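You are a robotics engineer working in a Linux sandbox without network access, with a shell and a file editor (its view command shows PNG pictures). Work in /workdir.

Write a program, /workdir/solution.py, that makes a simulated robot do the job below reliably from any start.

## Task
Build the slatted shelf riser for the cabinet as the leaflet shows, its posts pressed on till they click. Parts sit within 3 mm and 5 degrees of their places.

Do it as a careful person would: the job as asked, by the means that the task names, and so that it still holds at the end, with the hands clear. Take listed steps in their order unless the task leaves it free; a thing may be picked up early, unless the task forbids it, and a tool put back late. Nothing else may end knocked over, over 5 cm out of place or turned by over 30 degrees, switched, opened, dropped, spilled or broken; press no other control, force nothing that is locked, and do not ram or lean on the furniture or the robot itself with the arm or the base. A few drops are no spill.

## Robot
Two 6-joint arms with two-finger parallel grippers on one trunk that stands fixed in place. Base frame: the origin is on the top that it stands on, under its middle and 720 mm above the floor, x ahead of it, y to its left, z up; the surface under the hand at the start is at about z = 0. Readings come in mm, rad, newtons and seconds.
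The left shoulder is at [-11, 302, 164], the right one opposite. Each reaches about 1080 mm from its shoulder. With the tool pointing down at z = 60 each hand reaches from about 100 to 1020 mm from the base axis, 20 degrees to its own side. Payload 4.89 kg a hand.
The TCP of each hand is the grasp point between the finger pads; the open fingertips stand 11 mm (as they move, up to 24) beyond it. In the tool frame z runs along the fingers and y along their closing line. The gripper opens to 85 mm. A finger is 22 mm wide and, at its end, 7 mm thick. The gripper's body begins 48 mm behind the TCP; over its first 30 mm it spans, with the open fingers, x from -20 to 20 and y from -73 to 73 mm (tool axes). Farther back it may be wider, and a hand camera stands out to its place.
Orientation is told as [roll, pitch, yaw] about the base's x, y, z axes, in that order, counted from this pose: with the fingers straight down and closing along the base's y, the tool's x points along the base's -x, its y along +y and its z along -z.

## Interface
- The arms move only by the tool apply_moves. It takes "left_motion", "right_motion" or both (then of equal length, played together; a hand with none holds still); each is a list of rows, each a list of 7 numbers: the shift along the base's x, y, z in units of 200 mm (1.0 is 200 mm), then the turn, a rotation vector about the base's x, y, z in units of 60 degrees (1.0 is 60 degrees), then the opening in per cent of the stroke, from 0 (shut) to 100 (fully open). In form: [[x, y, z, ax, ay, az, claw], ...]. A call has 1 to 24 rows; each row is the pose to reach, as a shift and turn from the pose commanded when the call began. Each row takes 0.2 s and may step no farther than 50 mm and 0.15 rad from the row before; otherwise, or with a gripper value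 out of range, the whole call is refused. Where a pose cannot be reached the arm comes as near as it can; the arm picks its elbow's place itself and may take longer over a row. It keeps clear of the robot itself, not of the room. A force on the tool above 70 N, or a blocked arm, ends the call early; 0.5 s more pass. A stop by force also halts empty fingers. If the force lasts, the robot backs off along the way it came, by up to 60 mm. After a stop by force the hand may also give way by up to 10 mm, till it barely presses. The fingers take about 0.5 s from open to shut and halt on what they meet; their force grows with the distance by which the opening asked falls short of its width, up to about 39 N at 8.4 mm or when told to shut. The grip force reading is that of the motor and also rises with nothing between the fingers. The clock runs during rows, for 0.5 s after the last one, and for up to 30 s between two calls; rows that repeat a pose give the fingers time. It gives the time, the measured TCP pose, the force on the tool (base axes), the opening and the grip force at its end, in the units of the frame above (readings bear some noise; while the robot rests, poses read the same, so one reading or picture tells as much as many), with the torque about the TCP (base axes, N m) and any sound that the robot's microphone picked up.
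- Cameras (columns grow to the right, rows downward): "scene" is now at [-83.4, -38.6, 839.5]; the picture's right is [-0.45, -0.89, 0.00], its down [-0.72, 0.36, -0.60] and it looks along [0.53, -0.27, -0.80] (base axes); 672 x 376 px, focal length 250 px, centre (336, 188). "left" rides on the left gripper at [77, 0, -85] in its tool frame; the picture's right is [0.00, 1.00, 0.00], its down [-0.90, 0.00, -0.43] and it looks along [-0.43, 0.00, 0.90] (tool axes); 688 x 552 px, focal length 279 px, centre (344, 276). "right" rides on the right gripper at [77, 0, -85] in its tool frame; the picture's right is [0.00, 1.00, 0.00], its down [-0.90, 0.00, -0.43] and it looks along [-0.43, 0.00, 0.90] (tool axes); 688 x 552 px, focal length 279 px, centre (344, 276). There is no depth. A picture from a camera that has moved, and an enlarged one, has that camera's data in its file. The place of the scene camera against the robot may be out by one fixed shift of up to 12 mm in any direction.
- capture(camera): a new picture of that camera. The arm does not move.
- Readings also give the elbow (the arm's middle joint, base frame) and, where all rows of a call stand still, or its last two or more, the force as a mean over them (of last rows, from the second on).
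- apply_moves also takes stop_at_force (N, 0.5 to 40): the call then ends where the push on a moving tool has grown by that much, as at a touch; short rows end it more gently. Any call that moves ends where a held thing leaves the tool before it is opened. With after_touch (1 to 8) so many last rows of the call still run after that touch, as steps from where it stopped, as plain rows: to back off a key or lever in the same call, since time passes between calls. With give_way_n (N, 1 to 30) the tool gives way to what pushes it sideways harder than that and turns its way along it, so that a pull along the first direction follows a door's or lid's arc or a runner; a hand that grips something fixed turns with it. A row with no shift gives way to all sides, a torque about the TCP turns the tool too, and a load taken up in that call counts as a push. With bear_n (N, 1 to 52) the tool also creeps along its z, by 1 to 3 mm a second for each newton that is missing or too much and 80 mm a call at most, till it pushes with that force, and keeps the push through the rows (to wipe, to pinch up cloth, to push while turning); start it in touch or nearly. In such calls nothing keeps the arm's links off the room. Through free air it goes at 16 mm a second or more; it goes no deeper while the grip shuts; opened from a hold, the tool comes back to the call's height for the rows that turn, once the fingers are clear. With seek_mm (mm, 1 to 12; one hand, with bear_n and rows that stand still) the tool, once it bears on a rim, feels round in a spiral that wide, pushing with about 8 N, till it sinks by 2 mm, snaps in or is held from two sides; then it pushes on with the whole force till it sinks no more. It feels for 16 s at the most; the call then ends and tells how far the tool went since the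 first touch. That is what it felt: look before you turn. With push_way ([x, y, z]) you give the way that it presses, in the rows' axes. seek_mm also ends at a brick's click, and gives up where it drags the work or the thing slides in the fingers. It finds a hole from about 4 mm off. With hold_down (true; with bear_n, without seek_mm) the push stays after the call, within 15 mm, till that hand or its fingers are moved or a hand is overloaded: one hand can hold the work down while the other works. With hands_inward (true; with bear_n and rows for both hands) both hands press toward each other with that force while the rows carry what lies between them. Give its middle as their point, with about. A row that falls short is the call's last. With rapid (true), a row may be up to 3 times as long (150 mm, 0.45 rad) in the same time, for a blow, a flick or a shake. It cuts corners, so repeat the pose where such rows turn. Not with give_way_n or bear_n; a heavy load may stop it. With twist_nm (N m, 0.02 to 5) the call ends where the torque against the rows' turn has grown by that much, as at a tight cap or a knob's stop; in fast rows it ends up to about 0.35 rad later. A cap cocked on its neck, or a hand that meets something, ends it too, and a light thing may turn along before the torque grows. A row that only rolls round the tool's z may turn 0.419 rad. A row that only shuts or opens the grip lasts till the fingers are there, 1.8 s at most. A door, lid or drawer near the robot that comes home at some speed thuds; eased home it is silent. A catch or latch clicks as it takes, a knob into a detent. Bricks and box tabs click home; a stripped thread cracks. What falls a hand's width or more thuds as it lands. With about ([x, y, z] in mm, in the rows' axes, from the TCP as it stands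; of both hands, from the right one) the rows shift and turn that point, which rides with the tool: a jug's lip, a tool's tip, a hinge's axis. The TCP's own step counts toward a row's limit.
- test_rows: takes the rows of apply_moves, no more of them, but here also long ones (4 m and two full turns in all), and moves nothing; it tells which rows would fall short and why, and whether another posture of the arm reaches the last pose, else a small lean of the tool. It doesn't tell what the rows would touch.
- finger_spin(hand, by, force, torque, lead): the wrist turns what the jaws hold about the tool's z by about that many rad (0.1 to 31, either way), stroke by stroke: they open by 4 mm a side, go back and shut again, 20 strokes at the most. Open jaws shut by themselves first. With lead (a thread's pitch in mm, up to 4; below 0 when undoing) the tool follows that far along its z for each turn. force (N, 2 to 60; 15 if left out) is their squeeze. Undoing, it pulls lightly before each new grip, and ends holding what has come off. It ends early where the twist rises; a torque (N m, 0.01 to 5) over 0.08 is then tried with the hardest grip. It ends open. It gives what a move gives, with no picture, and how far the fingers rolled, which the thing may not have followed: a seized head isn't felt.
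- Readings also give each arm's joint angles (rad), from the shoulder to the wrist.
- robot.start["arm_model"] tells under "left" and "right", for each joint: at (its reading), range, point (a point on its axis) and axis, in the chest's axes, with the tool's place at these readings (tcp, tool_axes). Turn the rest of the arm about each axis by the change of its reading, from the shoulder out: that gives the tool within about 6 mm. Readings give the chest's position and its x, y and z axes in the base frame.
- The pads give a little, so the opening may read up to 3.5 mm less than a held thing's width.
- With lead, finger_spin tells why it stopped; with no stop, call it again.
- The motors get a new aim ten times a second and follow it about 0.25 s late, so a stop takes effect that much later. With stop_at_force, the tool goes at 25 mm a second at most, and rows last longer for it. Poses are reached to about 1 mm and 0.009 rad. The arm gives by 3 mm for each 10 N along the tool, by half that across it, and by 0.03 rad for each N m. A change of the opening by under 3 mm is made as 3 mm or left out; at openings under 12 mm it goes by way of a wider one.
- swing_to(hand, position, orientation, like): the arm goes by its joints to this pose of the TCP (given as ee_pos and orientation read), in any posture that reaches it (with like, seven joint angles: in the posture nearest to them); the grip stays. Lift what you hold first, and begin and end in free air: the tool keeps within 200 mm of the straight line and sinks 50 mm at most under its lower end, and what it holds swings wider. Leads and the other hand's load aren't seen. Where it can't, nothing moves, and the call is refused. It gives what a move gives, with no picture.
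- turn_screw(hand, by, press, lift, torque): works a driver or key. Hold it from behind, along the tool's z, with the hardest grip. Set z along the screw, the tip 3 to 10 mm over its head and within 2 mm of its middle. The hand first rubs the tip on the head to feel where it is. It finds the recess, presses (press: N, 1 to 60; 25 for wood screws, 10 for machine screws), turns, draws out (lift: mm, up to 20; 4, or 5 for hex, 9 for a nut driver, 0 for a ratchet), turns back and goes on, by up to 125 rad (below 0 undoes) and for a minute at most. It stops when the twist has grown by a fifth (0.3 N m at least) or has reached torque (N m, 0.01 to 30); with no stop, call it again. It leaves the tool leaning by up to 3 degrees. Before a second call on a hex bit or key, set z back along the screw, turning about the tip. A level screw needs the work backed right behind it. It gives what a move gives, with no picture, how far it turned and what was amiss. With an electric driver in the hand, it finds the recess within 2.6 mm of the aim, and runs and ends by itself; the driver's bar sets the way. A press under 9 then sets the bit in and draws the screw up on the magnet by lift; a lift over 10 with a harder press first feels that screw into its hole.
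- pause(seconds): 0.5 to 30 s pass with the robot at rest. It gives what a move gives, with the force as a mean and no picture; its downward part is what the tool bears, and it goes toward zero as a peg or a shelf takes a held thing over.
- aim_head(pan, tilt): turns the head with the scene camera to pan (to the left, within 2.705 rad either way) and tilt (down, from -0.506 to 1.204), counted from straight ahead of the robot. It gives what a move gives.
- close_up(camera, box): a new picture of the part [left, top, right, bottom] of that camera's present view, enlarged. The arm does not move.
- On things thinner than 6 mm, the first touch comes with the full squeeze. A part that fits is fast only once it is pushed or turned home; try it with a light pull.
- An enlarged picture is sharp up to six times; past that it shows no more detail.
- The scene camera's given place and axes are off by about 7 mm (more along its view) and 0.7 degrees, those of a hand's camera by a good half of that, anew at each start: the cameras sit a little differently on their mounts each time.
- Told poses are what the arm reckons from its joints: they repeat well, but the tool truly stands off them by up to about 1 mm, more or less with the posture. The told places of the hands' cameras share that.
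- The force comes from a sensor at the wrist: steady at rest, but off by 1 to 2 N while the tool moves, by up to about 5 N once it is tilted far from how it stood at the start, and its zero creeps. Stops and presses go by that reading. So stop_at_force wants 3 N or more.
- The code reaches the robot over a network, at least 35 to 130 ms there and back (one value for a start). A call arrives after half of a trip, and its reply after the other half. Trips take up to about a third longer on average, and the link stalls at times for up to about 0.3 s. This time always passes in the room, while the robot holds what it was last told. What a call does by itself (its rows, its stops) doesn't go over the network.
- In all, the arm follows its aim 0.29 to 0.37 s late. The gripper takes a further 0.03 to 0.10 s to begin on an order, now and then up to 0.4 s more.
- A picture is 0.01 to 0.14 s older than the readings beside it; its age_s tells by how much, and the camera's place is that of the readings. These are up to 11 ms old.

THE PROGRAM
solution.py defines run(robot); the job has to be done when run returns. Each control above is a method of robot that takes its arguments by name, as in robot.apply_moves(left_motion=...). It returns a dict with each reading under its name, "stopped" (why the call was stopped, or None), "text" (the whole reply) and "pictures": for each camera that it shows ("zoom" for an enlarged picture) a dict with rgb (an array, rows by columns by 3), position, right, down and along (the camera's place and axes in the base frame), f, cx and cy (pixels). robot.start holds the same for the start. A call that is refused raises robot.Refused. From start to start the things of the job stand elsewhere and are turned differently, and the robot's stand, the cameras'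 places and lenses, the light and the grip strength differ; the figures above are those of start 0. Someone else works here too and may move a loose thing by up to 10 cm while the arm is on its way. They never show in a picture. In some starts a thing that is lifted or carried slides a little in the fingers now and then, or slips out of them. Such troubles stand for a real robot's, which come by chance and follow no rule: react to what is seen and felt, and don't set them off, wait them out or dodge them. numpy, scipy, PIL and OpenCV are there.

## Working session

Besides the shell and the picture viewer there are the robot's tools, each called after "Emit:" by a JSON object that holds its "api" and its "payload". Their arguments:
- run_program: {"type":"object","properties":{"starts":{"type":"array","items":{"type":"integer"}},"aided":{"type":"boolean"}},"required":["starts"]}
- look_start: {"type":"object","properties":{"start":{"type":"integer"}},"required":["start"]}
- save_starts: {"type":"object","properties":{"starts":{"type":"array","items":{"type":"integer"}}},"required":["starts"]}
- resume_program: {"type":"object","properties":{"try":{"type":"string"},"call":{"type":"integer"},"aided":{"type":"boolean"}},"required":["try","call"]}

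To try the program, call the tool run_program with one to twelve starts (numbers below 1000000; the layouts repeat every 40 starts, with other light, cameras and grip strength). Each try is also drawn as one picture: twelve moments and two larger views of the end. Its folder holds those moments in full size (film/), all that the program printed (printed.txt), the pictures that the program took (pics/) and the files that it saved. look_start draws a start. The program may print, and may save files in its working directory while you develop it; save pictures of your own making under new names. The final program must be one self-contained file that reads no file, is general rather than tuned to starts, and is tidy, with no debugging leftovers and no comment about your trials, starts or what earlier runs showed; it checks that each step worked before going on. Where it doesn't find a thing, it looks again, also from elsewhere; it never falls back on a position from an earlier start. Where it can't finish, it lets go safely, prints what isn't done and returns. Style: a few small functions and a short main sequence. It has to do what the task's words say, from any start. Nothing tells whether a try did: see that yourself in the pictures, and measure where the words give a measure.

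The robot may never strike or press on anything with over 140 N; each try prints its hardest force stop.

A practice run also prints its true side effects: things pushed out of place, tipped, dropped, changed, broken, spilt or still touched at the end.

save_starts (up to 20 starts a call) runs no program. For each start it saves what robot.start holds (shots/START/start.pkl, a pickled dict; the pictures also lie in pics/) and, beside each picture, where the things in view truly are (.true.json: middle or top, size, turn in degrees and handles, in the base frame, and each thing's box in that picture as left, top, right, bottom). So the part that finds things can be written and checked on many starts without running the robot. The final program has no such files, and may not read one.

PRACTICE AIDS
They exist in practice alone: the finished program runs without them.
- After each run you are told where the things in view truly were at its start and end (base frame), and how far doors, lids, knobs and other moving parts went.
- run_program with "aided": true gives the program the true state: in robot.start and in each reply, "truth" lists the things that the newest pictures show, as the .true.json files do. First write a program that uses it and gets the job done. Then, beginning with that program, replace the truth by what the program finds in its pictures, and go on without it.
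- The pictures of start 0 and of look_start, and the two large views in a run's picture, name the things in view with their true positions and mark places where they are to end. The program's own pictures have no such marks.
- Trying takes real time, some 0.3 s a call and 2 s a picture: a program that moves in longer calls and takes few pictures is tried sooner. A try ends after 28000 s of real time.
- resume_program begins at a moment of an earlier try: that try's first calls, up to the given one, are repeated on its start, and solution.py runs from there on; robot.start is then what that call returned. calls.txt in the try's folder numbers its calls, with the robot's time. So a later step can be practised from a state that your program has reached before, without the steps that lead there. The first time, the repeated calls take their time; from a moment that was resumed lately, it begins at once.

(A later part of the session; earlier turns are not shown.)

View /tmp/o.png

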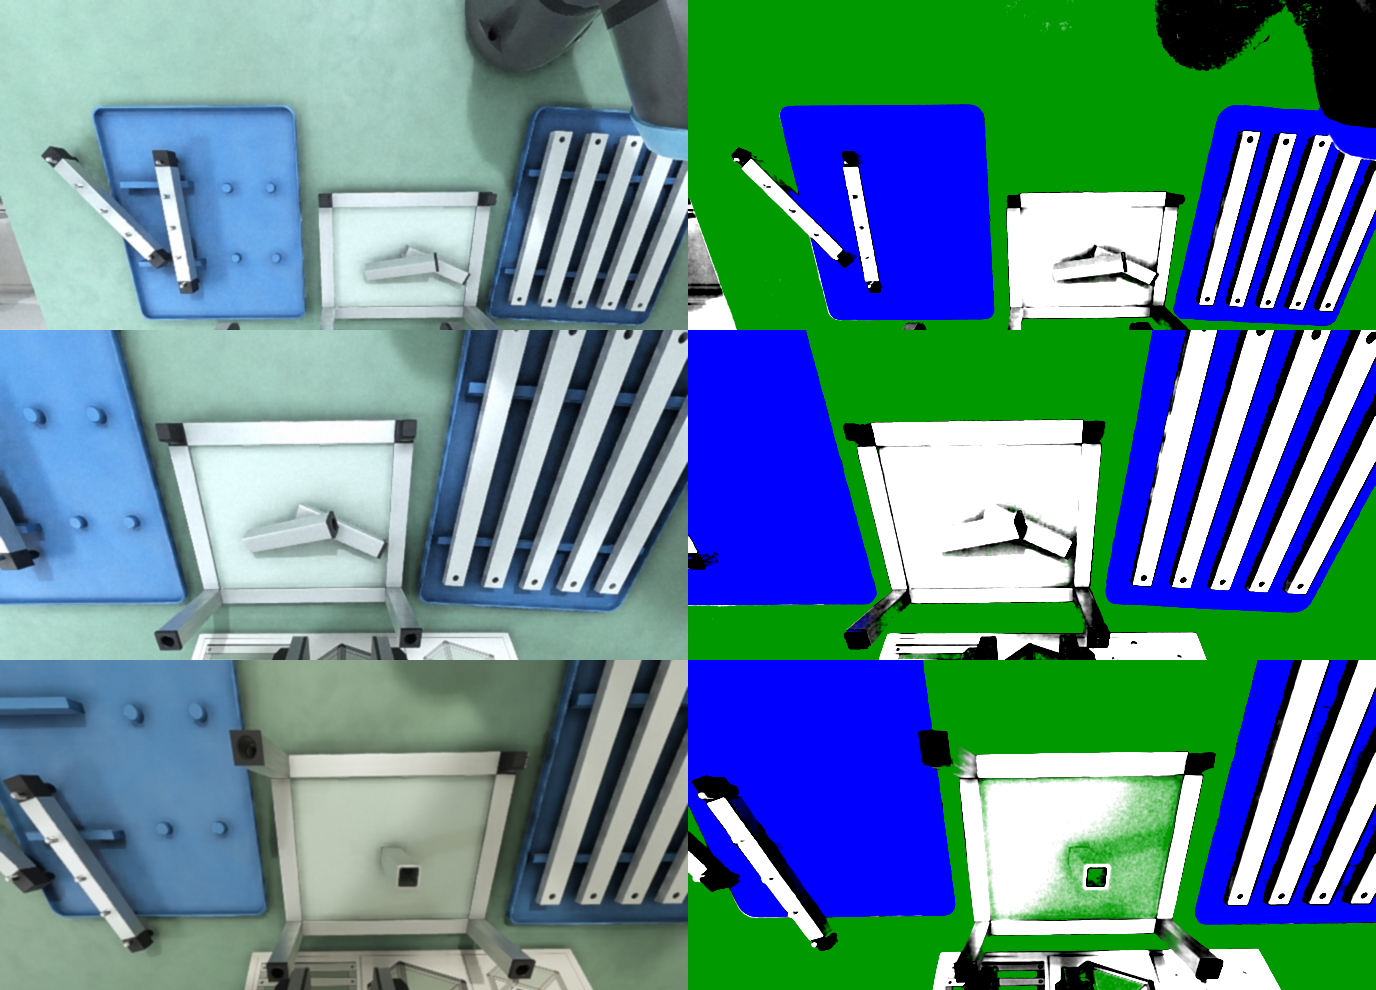

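```bash
cd /workdir; wc -l geo.py vis.py find.py parts.py arm.py plan.py job.py; cat job.py
```

```text
   59 geo.py
  211 vis.py
  111 find.py
  109 parts.py
  147 arm.py
  106 plan.py
  389 job.py
 1132 total
from plan import *

# ---------------------------------------------------------------- keeping track of the bench

SURVEY = [(340, -850), (340, -640), (340, -430), (340, -200)]
WIDER_SURVEY = [(200, -900), (460, -760), (460, -450), (440, -150), (300, 20), (200, -60)]
NUDGES = [(0, 0, 0), (0, 0, 0), (1.6, 0, 0), (-1.6, 0, 0), (0, 1.6, 0), (0, -1.6, 0), (0, 0, 1.4), (0, 0, -1.4)]
SURE, PLAUSIBLE = 0.5, 0.3  # shares of a thing's edges that the pictures must show


class Bench:
    """What is known of the things on the bench, and the looks that keep it up to date."""

    def __init__(self, arm):
        self.arm, self.frame, self.leaflet, self.ground = arm, None, None, None
        self.trays, self.loose, self.built, self.failed_picks = [], [], [], []

    def things(self, without=None):
        return [thing for thing in (self.frame, self.leaflet, *self.trays, *self.loose) if thing is not without]

    def parts(self, kind):
        return [part for part in self.loose if part.shape is kind]

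    def open_seats(self, kind):
        """The seats still to fill: far ones first, and last the ones that the arm's shoulder passes."""
        seats = [seat for seat in SEATS if seat.shape is kind and seat not in self.built]
        return sorted(seats, key=lambda seat: apply(self.frame.T, seat.place) @ (-1, 0.3, 0))

    def set_built(self, seats):
        self.built, self.frame.shape = seats, frame_with(seats)

    def views_from(self, poses):
        views = []
        for T in poses:
            with suppress(OutOfReach):
                self.arm.travel(T)
                views.append(self.arm.look())
        if not views:
            raise Failed("there is no place to look from")
        return views

    def overview(self, spots):
        spots = sorted(spots, key=lambda spot: spot[1], reverse=bool(self.arm.T[1, 3] > -520))
        return self.views_from([pose((x, y, 320), pitch=8) @ DOWN for x, y in spots])

    def views_over(self, place, stances=((0, -50), (0, 50))):
        """Pictures from above a place, each with its turn of the hand and its shift to the side."""
        spot = place + (25, 0, 0) - self.arm.base
        x, y, _ = self.arm.base + spot * max(1, 270 / norm(spot[:2]))
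        poses = [pose((x, y + side, max(place[2] + 180, TRAVEL_HEIGHT)), yaw) @ DOWN for yaw, side in stances]
        return self.views_from(sorted(poses, key=lambda T: round(norm(T[:3, 3] - self.arm.T[:3, 3]))))

    def find_frame(self, views):
        """Fits the frame, with what is built on it, first where it was and then wherever the views show its bars."""
        best, found = PLAUSIBLE, None
        for T in frame_guesses(views, self.frame):
            frame = Thing(frame_with(self.built), level(T))
            share = fit(frame, views, LEVEL, self.loose, (8, 5, 3, 1.5, 1), calibrate=not self.ground)
            log("frame", round(share, 2), brief(frame.T))  #dev
            record("frame", [frame], views)  #dev
            if share > best:
                best, found = share, frame
            if share > SURE:
                break
        if not found:
            raise Failed("the frame is not in sight")
        self.frame = found

    def find_parts(self, views, doubted):
        """Measures the doubted parts again and looks for those that are not accounted for."""
        for part in list(doubted):
            self.loose.remove(part)
            self.loose += filter(None, [recognise(part.shape, [part.T], views, self.things())])
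        wanted = [kind for kind in (POST, RAIL, SLAT) for _ in range(len(self.open_seats(kind)) - len(self.parts(kind)))]
        self.loose += search(wanted, views, self.things(), self.ground)
        log("loose", *[f"{p.shape.name}{brief(p.T).round().astype(int).tolist()}{p.note}".replace(" ", "") for p in self.loose[-1 if len(doubted) == 1 else 0:]])  #dev
        record("loose", self.loose, views)  #dev

    def calibrate(self, views):
        """Finds how the camera sits on the hand, from more views of the frame with the hand turned three ways."""
        place = self.frame.place.copy()
        turned = self.views_over(place, ((90, 0), (0, 0), (-90, 0)))
        self.find_frame(turned)
        if norm(self.frame.place - place) > 18:
            raise Failed("the frame has moved")
        self.find_frame(views + turned)
        log("mount", to_twist(View.mount_error))  #dev
        return turned

    def survey(self, spots=SURVEY):
        """Looks the whole bench over."""
        self.arm.opening = 85
        views = self.overview(spots)
        try:
            self.find_frame(views)
        except Failed:
            views += self.overview(WIDER_SURVEY)
            self.find_frame(views)
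        views += [] if self.ground else self.calibrate(views)
        self.ground = Ground(views, apply(self.frame.T, SIGNS * (126, 101, 0)))
        self.leaflet = self.leaflet or leaflet_beyond(self.frame, self.ground)
        self.trays = [Thing(TRAY, level(T)) for T in match_pattern(views, TRAY_PATTERN, 2)]
        log("fixed", [brief(t.T)[[0, 1, 3]].round() for t in [self.leaflet] + self.trays], self.leaflet.shape.half)  #dev
        self.find_parts(views, self.loose)


def level(T):
    return pose((*T[:2, 3], 0), heading(T[:3, 0]))


def frame_guesses(views, last):
    if last:
        yield last.T
    for T in match_pattern(views, FRAME_PATTERN, 2):
        yield max((T @ turn for turn in HALVES), key=lambda guess: guess[:3, 0] @ (last.T if last else T)[:3, 0])


# ---------------------------------------------------------------- getting ready


def park(arm):
    arm.go(raised(arm.T, 350 - arm.T[2, 3]), pose(arm.base + (360, -120, 350)) @ DOWN)


def slide_frame(bench, goal):
    """Takes the frame by a corner and leads it toward the goal, as long as it goes lightly."""
    arm, frame = bench.arm, bench.frame
    poses = plan_slide(arm, frame, goal, bench.things(without=frame))
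    arm.opening = 32
    arm.travel(poses[0] @ BACK_OFF)
    if fit(Thing(frame.shape, frame.T), [arm.look()], (1, 1, 1, 0.1, 0.1, 0.3), bench.loose, (3, 1.5)) < PLAUSIBLE:
        raise Failed("the frame has moved")
    if not arm.move(poses[0], step=10, stop_at_force=6):
        raise Failed("something is in the fingers' way to the frame")
    arm.set_fingers(0)
    if not 12 < arm.gap < 22:
        raise Failed("the fingers did not shut on the frame")
    for T in steps(poses, 10)[1:]:
        if not arm.move(T, step=4) or norm(arm.force[:2]) > 15:
            break
    frame.T = arm.T @ inv(poses[0]) @ frame.T
    arm.set_fingers(32)
    bench.find_frame(bench.views_over(frame.place))


def make_room(bench):
    """Slides the frame out of the sweep of the arm's shoulder."""
    for _ in range(14):
        goal = next_slide(bench.arm, bench.frame, bench.ground)
        if goal is None:
            break
        slide_frame(bench, goal)
    if bench.arm.radius(apply(bench.frame.T, [seat.place for seat in SEATS])).min() < 150:
        raise Failed("the frame lies too near the arm to build on")


# ---------------------------------------------------------------- putting one part in its place


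def choose(bench, seat):
    """A loose part with the plan to move it to the seat or, if it is a fallen post, to a rest.
    A part that lies askew is first measured from close by."""
    arm, kind = bench.arm, seat.shape
    for spots in (None, SURVEY, SURVEY + WIDER_SURVEY):
        if spots:
            bench.survey(spots)
        for part in sorted(bench.parts(kind), key=lambda p: arm.radius(p.place) - 500 * p.T[2, 2] - 10 * p.place[2]):
            if kind is RAIL or bench.failed_picks or part.T[2, 2] < 0.99:
                known = list(bench.loose)
                bench.find_parts(bench.views_over(part.place), [part])
                part = next((p for p in bench.parts(kind) if p not in known), None)
            fallen = part and kind is POST and part.T[2, 2] < 0.9
            places = [shifted(T, bench.frame.place) for T in RESTS] if fallen else [bench.frame.T @ seat.T]
            plan = part and plan_transfer(arm, part, places, bench.things(without=part), bench.failed_picks)
            if plan:
                return part, *plan
    raise Failed(f"there is no {kind.name} that the hand can take")


def take(bench, part, grip, opening):
    """Grips the part and lifts it."""
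    arm, name = bench.arm, part.shape.name
    arm.opening = opening
    arm.travel(part.T @ grip @ BACK_OFF)
    bench.failed_picks.append(part.T @ grip)
    axes = inv(part.T) @ pose((part.T @ grip)[:3, 3], heading((part.T @ grip)[:3, 1]) - 90)
    before = part.T  #dev
    views = [arm.look()]
    share = fit(part, views, (3, 3, 0.2, 0.5, 0.2, 3), bench.things(without=part), (5, 3, 1.5, 1), pivot=axes)
    log("take", round(share, 2), part.shares, to_twist(inv(before) @ part.T))  #dev
    record("take", [part], views)  #dev
    if share < PLAUSIBLE:
        raise Failed(f"the {name} is no longer where it was")
    arm.move(part.T @ grip @ pose((0, 0, -45)), part.T @ grip, step=8, stop_at_force=6)
    if norm(arm.T[:3, 3] - (part.T @ grip)[:3, 3]) > 6:
        raise Failed(f"something is in the fingers' way to the {name}")
    arm.set_fingers(0)
    if abs(arm.gap - part.shape.width) > 3:
        raise Failed(f"the fingers did not shut on the {name}")
    bench.loose.remove(part)
    arm.held = Held(part, grip @ pose((inv(part.T @ grip) @ arm.T)[:3, 3] * (1, 0, 1)))
    arm.go(raised(arm.T, 20), step=8)


def measure_in_hand(bench, views):
    """Finds out how the held part sits between the pads: about as it was gripped, or else slid or swung."""
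    arm, held, best, grip = bench.arm, bench.arm.held, PLAUSIBLE, None
    sway, slid = held.kind.sway, (4, 0.4, 6, 0.3, 10, 0.3)
    guesses = [(0, (0.2 + sway / 4, 0.4, 0.4 + sway / 4, 0.3, sway, 0.3), (1.5 + sway, 2, 1))]
    guesses += [(swing, slid, (4, 3, 2, 1.5, 1, 1)) for swing in (0, 7, -7)] + [(0, slid, (12, 8, 5, 3, 1.5, 1))]
    for swing, spread, reaches in guesses:
        part = held.at(arm.T @ pose(pitch=swing))
        share = fit(part, views, spread, [bench.frame], reaches, pivot=held.grip)
        if share > best:  #dev
            log("in hand", round(share, 2), part.shares, to_twist(inv(arm.T) @ part.T @ held.grip), swing, reaches[0])  #dev
            record("hand", [part], views)  #dev
        if share > best:
            best, grip = share + 0.07, inv(part.T) @ arm.T
    if abs(arm.gap - held.kind.width) > 3 or grip is None:
        raise Failed(f"the {held.kind.name} is not in the hand as it should be")
    held.grip = grip


def look_at_seat(bench, seat):
    """Measures the held part and the frame under it in the same pictures."""
    arm, kind = bench.arm, bench.arm.held.kind
    nearest = min(apply(bench.frame.T @ seat, kind.ends), key=lambda end: norm(end - (arm.T @ MOUNT)[:3, 3]))
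    views = [arm.look(), arm.look(nearest + (0, 0, kind.stroke + 8), 2.5)]
    measure_in_hand(bench, views)
    frame = Thing(bench.frame.shape, level(bench.frame.T))
    share = fit(frame, views, (3, 3, 0.3, 0.03, 0.03, 0.5), [arm.held.at(arm.T), *bench.loose], (5, 3, 1.5, 1))
    log("frame near", round(share, 2), to_twist(frame.T @ inv(bench.frame.T))[3:], (frame.T @ seat - bench.frame.T @ seat)[:3, 3], frame.T[2, 3].round(2))  #dev
    record("near", [frame], views)  #dev
    if share < PLAUSIBLE:
        raise Failed("the frame has moved")
    bench.frame = frame


def line_up(arm, goal):
    for _ in range(6):
        arm.go(goal @ arm.held.grip, step=15)
        if off_seat(arm.held.at(arm.T), goal)[0] < 0.75:
            break
    log("lined up", _, np.round(off_seat(arm.held.at(arm.T), goal), 2))  #dev


def let_go(bench):
    """Sets a held part down, at its home if it can, frees the fingers and lifts the hand."""
    arm, held = bench.arm, bench.arm.held
    if held and abs(arm.gap - held.kind.width) < 3:
        with suppress(Failed):
            arm.travel(raised(held.home @ held.grip, 35))
            measure_in_hand(bench, [arm.look()])
            line_up(arm, raised(held.home, 20))
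        arm.move(raised(arm.T, -held.at(arm.T).lowest - 3), step=4, stop_at_force=5)
    arm.held = None
    arm.set_fingers(arm.opening or min(arm.gap + 10, 85))
    arm.move(arm.T @ BACK_OFF, aloft(arm.T @ BACK_OFF, None), step=20)


def fetch(bench, seat):
    """Takes a part for the seat and gives the pose that it is to have there. One that lies badly is put down and gripped anew."""
    for _ in range(4):
        part, grip, opening, target = choose(bench, seat)
        take(bench, part, grip, opening)
        if sits_on(Thing(seat.shape, target), bench.frame.T @ seat.T):
            return target
        bench.arm.held.home = target
        let_go(bench)
        bench.loose.append(Thing(seat.shape, target))
    raise Failed(f"no grip on the {seat.shape.name} lets it reach its seat")


def press(arm, limit, tare):
    """Pushes straight down, harder step by step, till it clicks or the force passes the limit; then eases off."""
    clicks = arm.clicks
    for _ in range(12):
        if arm.clicks > clicks or arm.force[2] - tare > limit or not arm.move(raised(arm.T, -3), step=1.5):
            break
    arm.move(raised(arm.T, 0.33 * max(arm.force[2] - tare, 0)), step=4)


def insert(bench, seat):
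    """Puts the held part on its seat, which is given in the frame's axes, and lets go of it."""
    arm, held, kind, clicks = bench.arm, bench.arm.held, bench.arm.held.kind, bench.arm.clicks
    miss = lambda: off_seat(held.at(arm.T), bench.frame.T @ seat)
    hover = lambda: raised(bench.frame.T @ seat @ held.grip, kind.stroke + 16)
    arm.travel(hover())
    for x, y, yaw in NUDGES:
        look_at_seat(bench, seat)
        line_up(arm, bench.frame.T @ seat @ pose((x, y, kind.stroke + 4), yaw))
        tare = arm.force[2]
        arm.move(raised(arm.T, -miss()[1] - 3), step=3, stop_at_force=6)
        log("lowered", np.round(miss(), 2))  #dev
        if miss()[1] < kind.stroke - 1.5:
            press(arm, 26 if kind is POST else 6, tare)
            log("pressed", arm.clicks, np.round(miss(), 2))  #dev
            if arm.clicks == clicks:
                look_at_seat(bench, seat)
                log("seen", np.round(miss(), 2))  #dev
            if arm.clicks > clicks or max(np.abs(miss())) < 4:
                arm.set_fingers(kind.width + 8)
                arm.held = None
                return arm.go(arm.T @ BACK_OFF, step=20)
        arm.go(raised(arm.T, max(kind.stroke + 12 - miss()[1], 12)), hover(), step=8)
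    raise Failed(f"the {kind.name} does not go onto its seat")


def press_home(bench, seat):
    """Presses on a post's cap with the shut fingertips, which can push harder than the pads can hold."""
    arm, top = bench.arm, apply(bench.frame.T, seat.place + (0, 0, 50))
    poses = [pose(top + (0, 0, 30), pitch=lean) @ DOWN @ pose((0, 0, -tip_reach(0))) for lean in (0, 10, 20)]
    arm.opening = 0
    arm.travel(next((T for T in poses if arm.reaches([T, raised(T, -35)])), poses[-1]))
    tare = arm.force[2]
    if not arm.move(raised(arm.T, -36), step=4, stop_at_force=6):
        press(arm, 52, tare)
    arm.go(raised(arm.T, 40))


def fill(bench, seat):
    """Gets a part onto the seat, unless one is there already, and a post pressed on till it clicks."""
    arm, clicks = bench.arm, bench.arm.clicks
    there = [part for part in bench.parts(seat.shape) if sits_on(part, bench.frame.T @ seat.T)]
    if there:
        bench.loose.remove(there[0])
    else:
        target = fetch(bench, seat)
        clicks = arm.clicks
        insert(bench, inv(bench.frame.T) @ target)
    bench.set_built(bench.built + [seat])
    bench.failed_picks.clear()
    for _ in range(2):
        if seat.shape is POST and arm.clicks == clicks:
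            press_home(bench, seat)
    if seat.shape is POST and arm.clicks == clicks:
        print("No click was heard from one post, though it was pressed as hard as is safe.")


def check(bench):
    """Looks the work over; a seat whose part does not sit right counts as open again."""
    bench.arm.opening = 85
    newest = bench.built[-1]
    views = bench.views_over(bench.frame.place + (0, 0, newest.place[2]))
    bench.find_frame(views)
    for seat in [seat for seat in bench.built if seat.shape is newest.shape]:
        rest = [other for other in bench.built if other is not seat]
        part = Thing(seat.shape, bench.frame.T @ seat.T)
        share = fit(part, views, (2, 2, 2, 1, 2, 2), [Thing(frame_with(rest), bench.frame.T)], (5, 3, 1.5, 1))
        log("check", round(share, 2), part.shares, np.round(off_seat(part, bench.frame.T @ seat.T), 1), to_twist(inv(bench.frame.T @ seat.T) @ part.T).round(1))  #dev
        record("check", [part], views)  #dev
        if share < PLAUSIBLE or not sits_on(part, bench.frame.T @ seat.T):
            bench.set_built(rest)


def build(bench, kind):
    """One step of the leaflet: fills all seats of this kind, and begins anew from a fresh look where that fails."""
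    for attempt in range(8):
        try:
            if attempt or not bench.ground:
                bench.survey()
            if kind is POST:
                make_room(bench)
            for seat in bench.open_seats(kind):
                log("=====", seat.shape.name, apply(bench.frame.T, seat.place))  #dev
                fill(bench, seat)
            check(bench)
            if not bench.open_seats(kind):
                return
        except Failed as trouble:
            print(f"Looking again: {trouble}.")
            log("FAILED", trouble)  #dev
            let_go(bench)
        if bench.arm.jolts > 1:
            break
    raise Failed(f"the {kind.name}s could not all be put on")


def run(robot):
    bench = Bench(Arm(robot, "right"))
    try:
        park(Arm(robot, "left"))
        for kind in (POST, RAIL, SLAT):
            build(bench, kind)
        print("The riser is built.")
    except (Failed, robot.Refused) as trouble:
        let_go(bench)
        left = [seat.shape.name for seat in SEATS if seat not in bench.built]
        print(f"Not finished: {trouble}. Still to put on: {', '.join(left)}.")
```

```bash
cd /workdir; cat geo.py vis.py find.py
```

```text
import functools
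import itertools
from contextlib import suppress

import cv2
import numpy as np
from scipy import ndimage
from scipy.spatial.transform import Rotation

# ---------------------------------------------------------------- poses (mm, degrees)


def pose(xyz=(0, 0, 0), yaw=0.0, pitch=0.0, roll=0.0):
    T = np.eye(4)
    T[:3, :3] = Rotation.from_euler("ZYX", [yaw, pitch, roll], degrees=True).as_matrix()
    T[:3, 3] = xyz
    return T


def from_twist(t):
    T = np.eye(4)
    T[:3, :3] = Rotation.from_rotvec(t[3:], degrees=True).as_matrix()
    T[:3, 3] = t[:3]
    return T


def to_twist(T):
    return np.r_[T[:3, 3], Rotation.from_matrix(T[:3, :3]).as_rotvec(degrees=True)]


def apply(T, points):
    return np.asarray(points, float) @ T[:3, :3].T + T[:3, 3]


def shifted(T, offset):
    return pose(offset) @ T


def raised(T, by):
    return shifted(T, (0, 0, by))


def between(A, B, share):
    T = from_twist(share * to_twist(B @ inv(A))) @ A
    T[:3, 3] = A[:3, 3] + share * (B[:3, 3] - A[:3, 3])
    return T


def heading(v):
    return np.degrees(np.arctan2(v[1], v[0]))


def wrap(angle, period=360):
    return (angle + period / 2) % period - period / 2


inv, norm = np.linalg.inv, np.linalg.norm
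SIGNS = np.array(list(itertools.product((-1, 1), repeat=3)), float)
DOWN = np.diag([-1.0, 1.0, -1.0, 1.0])
from geo import *

# ---------------------------------------------------------------- shapes

METAL, BLACK, PIN, HAND = 1, 2, 3, 4


class Shape:
    """Boxes (middle, size, material) and round holes (middle, radius), with points along their edges."""

    def __init__(self, boxes, holes=()):
        self.boxes = boxes
        self.mid = np.array([b[0] for b in boxes], float)
        self.half = np.array([b[1] for b in boxes], float) / 2
        self.material = np.array([b[2] for b in boxes])
        self.corners = self.mid[:, None] + SIGNS * self.half[:, None]
        marks = []
        for corners, material in zip(self.corners, self.material):
            for a, b in itertools.combinations(range(8), 2):
                span = corners[b] - corners[a]
                if a ^ b in (1, 2, 4) and norm(span) > (6 if material == PIN else 4):
                    n = int(np.clip(norm(span) / 3.5, 4 if material == PIN else 2, 24))
                    marks += [(corners[a] + span * (k + 1) / (n + 1), span / norm(span), 0) for k in range(n)]
        for middle, radius in holes:
            for a in np.radians(np.arange(0, 360, 22.5)):
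                marks.append((middle + radius * np.array([np.cos(a), np.sin(a), 0]), (-np.sin(a), np.cos(a), 0), 1))
        self.points, self.tangents, self.on_hole = (np.array(column) for column in zip(*marks))


class Thing:
    def __init__(self, shape, T):
        self.shape, self.T = shape, T

    @property
    def place(self):
        return self.T[:3, 3]

    @property
    def lowest(self):
        return apply(self.T, self.shape.corners)[..., 2].min()

    def distances(self, points):
        """Signed distance of each point from the nearest box."""
        out = abs(apply(inv(self.T), points)[:, None] - self.shape.mid) - self.shape.half
        return (norm(np.maximum(out, 0), axis=2) + np.minimum(out.max(2), 0)).min(1)


def cast(origin, rays, things):
    """First hit of each ray: how far along it, on which material, and the normal of that face."""
    depth, material, normal = np.full(len(rays), np.inf), np.zeros(len(rays), int), np.zeros((len(rays), 3))
    index = np.arange(len(rays))
    for thing in things:
        s, R = thing.shape, thing.T[:3, :3]
        slope = 1 / (rays @ R + 1e-12)[:, None]
        middle, spread = (s.mid - (origin - thing.T[:3, 3]) @ R) * slope, s.half * abs(slope)
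        enter = (middle - spread).max(2)
        enter[(enter > (middle + spread).min(2)) | (enter < 0)] = np.inf
        box = enter.argmin(1)
        hit = enter[index, box] < depth
        depth[hit], material[hit] = enter[index, box][hit], s.material[box[hit]]
        normal[hit] = R.T[(middle - spread)[index, box].argmax(1)[hit]]
    return depth, material, normal


# ---------------------------------------------------------------- pictures

MOUNT = np.array([[0, -0.9028, -0.4301, 77], [1, 0, 0, 0], [0, -0.4301, 0.9028, -84.2], [0, 0, 0, 1]])


def tip_reach(gap):
    """How far the fingertips stand beyond the TCP at this opening."""
    return float(np.interp(gap, [0, 20, 40, 60, 85], [24, 23.5, 22, 18.5, 11]))


@functools.cache
def hand_shape(gap):
    """Palm, body, camera with its bracket, plug, and the links of both fingers."""
    boxes = [((0, 0, -66), (38, 64, 36)), ((0, 0, -150), (76, 76, 140)), ((88, 0, -104), (30, 30, 32)),
             ((55, 0, -110), (40, 16, 8)), ((-46, 0, -97), (22, 26, 38))]
    tip = tip_reach(gap)
    for side in (-1, 1):
        boxes += [((0, side * (gap / 2 + 4), tip - 19), (23, 8, 38)), ((0, side * (gap / 2 + 9), tip - 27), (16, 10, 30)),
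                  ((0, side * (gap / 2 + 16), tip - 47), (30, 32, 20)), ((0, side * (gap * 0.4 + 26), tip - 65), (38, 46, 22))]
    return Shape([(middle, size, HAND) for middle, size in boxes])


class View:
    """One picture of the right hand's camera. mount_error is the calibration that all views share."""
    mount_error = np.eye(4)

    def __init__(self, picture, gap):
        self.f, self.centre = picture["f"], np.array([picture["cx"], picture["cy"]])
        self.rgb = cv2.GaussianBlur(picture["rgb"].astype(np.float32), (0, 0), 0.7)
        self.size = np.array(self.rgb.shape[1::-1])
        self.told = np.eye(4)
        self.told[:3] = np.array([picture[k] for k in ("right", "down", "along", "position")]).T
        self.told = from_twist(to_twist(self.told))
        self.tool = from_twist(to_twist(self.told @ inv(MOUNT)))
        self.hand, self.classes = Thing(hand_shape(round(gap)), self.tool), None
        self.gap = gap  #dev

    @property
    def T(self):
        return self.told @ View.mount_error

    def project(self, points):
        local = apply(inv(self.T), points)
        depth = np.maximum(local[..., 2], 1e-3)
        return self.centre - 0.5 + self.f * local[..., :2] / depth[..., None], depth

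    def rays(self, pixels):
        return np.c_[(pixels + 0.5 - self.centre) / self.f, np.ones(len(pixels))] @ self.T[:3, :3].T

    def inside(self, pixels, margin=0):
        return ((pixels.T >= margin) & (pixels.T <= self.size[:, None] - 1 - margin)).all(0)


def sample(image, pixels):
    flat = pixels.reshape(len(pixels), -1, 2).astype(np.float32)
    values = cv2.remap(image, flat, None, cv2.INTER_LINEAR, borderMode=cv2.BORDER_REPLICATE)
    return values.reshape(pixels.shape[:-1] + image.shape[2:])


# ---------------------------------------------------------------- fitting a shape to the edges in pictures


def expected_edges(view, thing, others):
    """The thing's edge points that this view should show, and on which side of each it is darker (0: unknown)."""
    s = thing.shape
    pixel, depth, normal = edge_normals(view, thing.T, s.points, s.tangents)
    keep = np.flatnonzero(view.inside(pixel, 3) & (depth > 20))
    pixel, depth, step = pixel[keep], depth[keep], normal[keep] * (0.3 * view.f / depth[keep])[:, None]
    scene = [thing, view.hand, *others]
    (d0, m0, n0), (d1, m1, n1) = (cast(view.T[:3, 3], view.rays(pixel + k * step), scene) for k in (-1, 1))
    visible = (np.minimum(d0, d1) > depth - 2.5) & (np.minimum(d0, d1) < depth + 2.5) & (m0 != HAND) & (m1 != HAND)
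    crease = (m0 == METAL) & ((abs((n0 * n1).sum(1)) < 0.9) | (np.maximum(d0, d1) > depth + 5))
    hole = s.on_hole[keep] == 1
    facing = np.sign((view.T[:3, 3] - thing.T[:3, 3]) @ thing.T[:3, 2])
    lighter = np.where(hole, facing, (m0 == BLACK) * 1.0 - (m1 == BLACK))
    chosen = visible & ((m0 != m1) | crease | hole)
    return keep[chosen], lighter[chosen]


def edge_normals(view, T, points, tangents):
    pixel, depth = view.project(apply(T, points))
    run = view.project(apply(T, points + 0.1 * tangents))[0] - pixel
    return pixel, depth, np.c_[-run[:, 1], run[:, 0]] / (norm(run, axis=1)[:, None] + 1e-9)


def match_edges(view, thing, chosen, lighter, reach):
    """Looks up to reach mm across each expected edge for the real one; gives those found, their normals and pixels."""
    points = thing.shape.points[chosen]
    pixel, depth, normal = edge_normals(view, thing.T, points, thing.shape.tangents[chosen])
    scale = view.f / depth
    step = np.maximum(reach * scale / 10, 0.5)
    across = np.arange(-12, 13)[None, :, None, None] * (step[:, None] * normal)[:, None, None]
    length = np.where(thing.shape.on_hole[chosen] == 1, 0.15, 0.5) * scale
    along = np.arange(-2, 3)[None, None, :, None] * (length[:, None] * normal[:, ::-1] * (1, -1))[:, None, None]
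    profile = sample(view.rgb, pixel[:, None, None] + across + along).mean(2)
    change = profile[:, 2:] - profile[:, :-2]
    slope = norm(change, axis=2) * (change.sum(2) * lighter[:, None] >= 0)
    peak = (slope[:, 1:-1] >= slope[:, :-2]) & (slope[:, 1:-1] > slope[:, 2:])
    contrast = slope[:, 1:-1] / (profile[:, 2:-2].mean(2) + 40)
    merit = peak * (contrast > 0.05) * np.sqrt(contrast) * np.exp(-np.linspace(-1, 1, 21) ** 2)
    best, row = merit.argmax(1), np.arange(len(points))
    a, b, c = (slope[row, best + k] for k in range(3))
    offset = (best - 10 + 0.5 * (a - c) / np.minimum(a - 2 * b + c, -1e-6)) * step
    found = merit[row, best] > 0
    return chosen[found], normal[found], (pixel + offset[:, None] * normal)[found]


def edge_equations(view, T, points, normal, target):
    """Distances (mm) from the projected points to their edges, their slopes by thing and by camera, pixel sizes."""
    relative = inv(view.T) @ T
    local = apply(relative, points)
    pixel, depth = view.project(apply(T, points))
    miss = ((pixel - target) * normal).sum(1) * depth / view.f
    grad = np.c_[normal, -(normal * local[:, :2]).sum(1) / depth]
    own = grad @ relative[:3, :3]
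    slopes = np.c_[own, np.radians(np.cross(points, own)), -grad, -np.radians(np.cross(local, grad))]
    return miss, slopes, depth / view.f


def fit(thing, views, spread, others=(), reaches=(6, 3, 1.5, 1), pivot=np.eye(4), calibrate=False):
    """Moves the thing, within about spread (three mm and three degree values in the pivot's axes), till its edges
    lie on those in the views. Gives the share of its edges that were found there, lengthwise or crosswise, whichever is less."""
    start, points, n = thing.T @ pivot, apply(inv(pivot), thing.shape.points), 12 if calibrate else 6
    prior = 1 / np.r_[spread, 4, 4, 4, 0.4, 0.4, 0.4][:n] ** 2
    for reach in reaches:
        edges = [(view, *expected_edges(view, thing, others)) for view in views]
        edges = [e for e in edges if len(e[1])]
        if not edges:
            return 0.0
        for _ in range(2):
            matches = [(view, *match_edges(view, thing, chosen, lighter, reach)) for view, chosen, lighter in edges]
            for _ in range(3):
                rows = [edge_equations(view, thing.T @ pivot, points[found], *rest) for view, found, *rest in matches]
                miss, slopes, size = map(np.concatenate, zip(*rows))
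                noise = np.hypot(0.2 * reach, 0.5 * size)
                weight = 0.3 / noise ** 2 / (1 + (miss / noise) ** 2)
                state = np.r_[to_twist(inv(start) @ thing.T @ pivot), to_twist(View.mount_error)][:n]
                J = slopes[:, :n]
                step = -np.linalg.solve((J.T * weight) @ J + np.diag(prior), (J.T * weight) @ miss + prior * state)
                thing.T = thing.T @ pivot @ from_twist(step[:6]) @ inv(pivot)
                if calibrate:
                    View.mount_error = View.mount_error @ from_twist(step[6:])
    expected = np.concatenate([e[1] for e in edges])
    met = np.concatenate([m[1] for m in matches])[abs(miss) < np.hypot(0.5, 0.8 * size)]
    lengthwise = abs(thing.shape.tangents[:, np.ptp(thing.shape.points, axis=0).argmax()]) > 0.99
    thing.shares = [(int(group[met].sum()), int(group[expected].sum())) for group in (lengthwise, ~lengthwise)]  #dev
    return float(min((group[met].sum() + 2) / (group[expected].sum() + 3) for group in (lengthwise, ~lengthwise)))
from vis import *

# ---------------------------------------------------------------- finding things on the bench

AREA, CELL = np.array([[-60, -1150], [700, 350]]), 2.0
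WHITE, DARK, GREEN, BLUE = 1, 2, 3, 4


def colour_classes(view):
    """Per pixel: how surely it is bright metal, black plastic, the green bench top, a blue tray."""
    if view.classes is None:
        r, g, b = np.log(view.rgb + 8).transpose(2, 0, 1)
        greenness, blueness, light = g - (r + b) / 2, (b - r) / 2, view.rgb.mean(2)
        plain = soft((0.2 - abs(blueness)) / 0.06)
        green = plain * soft((greenness - 0.095) / 0.03)
        bench = light[green > 0.9]
        light = light / (np.percentile(bench, 70) if bench.size > 2000 else 150)
        white = (plain - green) * soft((light - 0.85) / 0.2)
        dark = plain * soft((0.11 - greenness) / 0.04) * soft((0.58 - light) / 0.15)
        view.classes = np.dstack([white, dark, green, soft((blueness - 0.2) / 0.06)]).astype(np.float32)
    return view.classes


def soft(x):
    return np.clip(x + 0.5, 0, 1)


def uncovered(view, things):
    """Which pixels neither the hand nor one of these things covers."""
    mask = np.ones(view.rgb.shape[:2], np.uint8)
    for thing in (view.hand, *things):
        pixels, depth = view.project(apply(thing.T, thing.shape.corners))
        for outline in np.clip(pixels, -3000, 3000)[(depth.min(1) > 5) & (thing.shape.material > 0)]:
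            cv2.fillConvexPoly(mask, cv2.convexHull(outline.astype(np.int32)), 0)
    return cv2.erode(mask, np.ones((3, 3), np.uint8))


def top_views(views, height, known=()):
    """The colour classes of each view laid onto the level plane at this height, and where each view sees it."""
    xs, ys = (np.arange(low, high, CELL) for low, high in AREA.T)
    grid = np.dstack([*np.meshgrid(xs, ys), np.full((len(ys), len(xs)), height)])
    layers, seen = [], []
    for view in views:
        pixels = np.clip(view.project(grid)[0], -9, 9999).astype(np.float32)
        seen.append(cv2.remap(uncovered(view, known), pixels, None, cv2.INTER_NEAREST))
        layers.append(cv2.remap(colour_classes(view), pixels, None, cv2.INTER_LINEAR) * seen[-1][..., None])
    return np.array(layers), np.array(seen, np.float32)


def match_pattern(views, pattern, count, known=()):
    """The best level poses of a pattern: its height, the turn after which it repeats, and its patches
    (x, y, length, width, colour class; a negative class means any other colour)."""
    height, period, patches = pattern
    layers, seen = top_views(views, height, known)
    plan = layers.sum(0) / np.maximum(seen.sum(0), 1.5)[..., None]
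    outline = cv2.convexHull(cv2.findNonZero(seen.sum(0)))[:, 0]
    best, best_yaw = np.zeros(plan.shape[:2], np.float32), np.zeros(plan.shape[:2])
    for yaw in np.arange(0, period, 3.0):
        turn = pose(yaw=-yaw)[:2, :2]
        low, high = (outline @ turn.T).min(0), (outline @ turn.T).max(0)
        M, size = np.c_[turn, -low], tuple((high - low).astype(int) + 1)
        turned, score = cv2.split(cv2.warpAffine(plan, M, size)), 1.0
        for x, y, length, width, colour in patches:
            mean = cv2.blur(turned[abs(colour) - 1], (int(length / CELL) | 1, int(width / CELL) | 1))
            mean = cv2.warpAffine(mean, np.c_[np.eye(2), [-x / CELL, -y / CELL]], size, flags=cv2.INTER_NEAREST)
            score = score * (mean if colour > 0 else 1 - mean)
        score = cv2.warpAffine(score, M, plan.shape[1::-1], flags=cv2.WARP_INVERSE_MAP | cv2.INTER_LINEAR)
        best_yaw[score > best] = yaw
        best = np.maximum(best, score)
    found = []
    while len(found) < count and best.max() > 0.03:
        row, column = np.unravel_index(best.argmax(), best.shape)
        found.append(pose([*(AREA[0] + CELL * np.array([column, row])), height], best_yaw[row, column]))
        cv2.circle(best, (int(column), int(row)), int(max(18, 0.6 * max(p[1] for p in patches)) / CELL), 0, -1)
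    return found


class Ground:
    """A map of the bench top: where it ends, and where nothing but the frame lies on it."""

    def __init__(self, views, frame_corners):
        free = (top_views(views, 0)[0][..., GREEN - 1] > 0.6).any(0).astype(np.uint8)
        cv2.fillConvexPoly(free, cv2.convexHull(self.cells(frame_corners).round().astype(np.int32)), 1)
        free = cv2.morphologyEx(free, cv2.MORPH_CLOSE, np.ones((7, 7), np.uint8))
        self.distance = CELL * (ndimage.distance_transform_edt(free) - ndimage.distance_transform_edt(1 - free))
        self.outline = cv2.convexHull(cv2.findNonZero((self.distance > 25).astype(np.uint8)))
        cv2.imwrite("free.png", np.clip(self.distance * 4 + 100, 0, 255).astype(np.uint8)[::-1])  #dev

    @staticmethod
    def cells(points):
        return (points[..., :2] - AREA[0]) / CELL

    def margin(self, points):
        """The distance from each point to the nearest thing."""
        return ndimage.map_coordinates(self.distance, np.moveaxis(self.cells(points), -1, 0)[::-1], order=1)

    def bears(self, point):
        return CELL * cv2.pointPolygonTest(self.outline, self.cells(point).tolist(), True) > -35


def blackness(thing, views, others):
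    """How many of the thing's black pieces look black, less those that don't."""
    black = thing.shape.material == BLACK
    points = apply(thing.T, (thing.shape.corners[black] + thing.shape.mid[black, None]).reshape(-1, 3) / 2)
    total = 0.0
    for view in views:
        pixels = view.project(points)[0]
        shown = view.inside(pixels) & (cast(view.T[:3, 3], view.rays(pixels), [thing, view.hand, *others])[1] == BLACK)
        if shown.any():
            total += (2 * sample(colour_classes(view), pixels[shown])[:, DARK - 1] - 1).sum() / 8
    return total / len(views)
```

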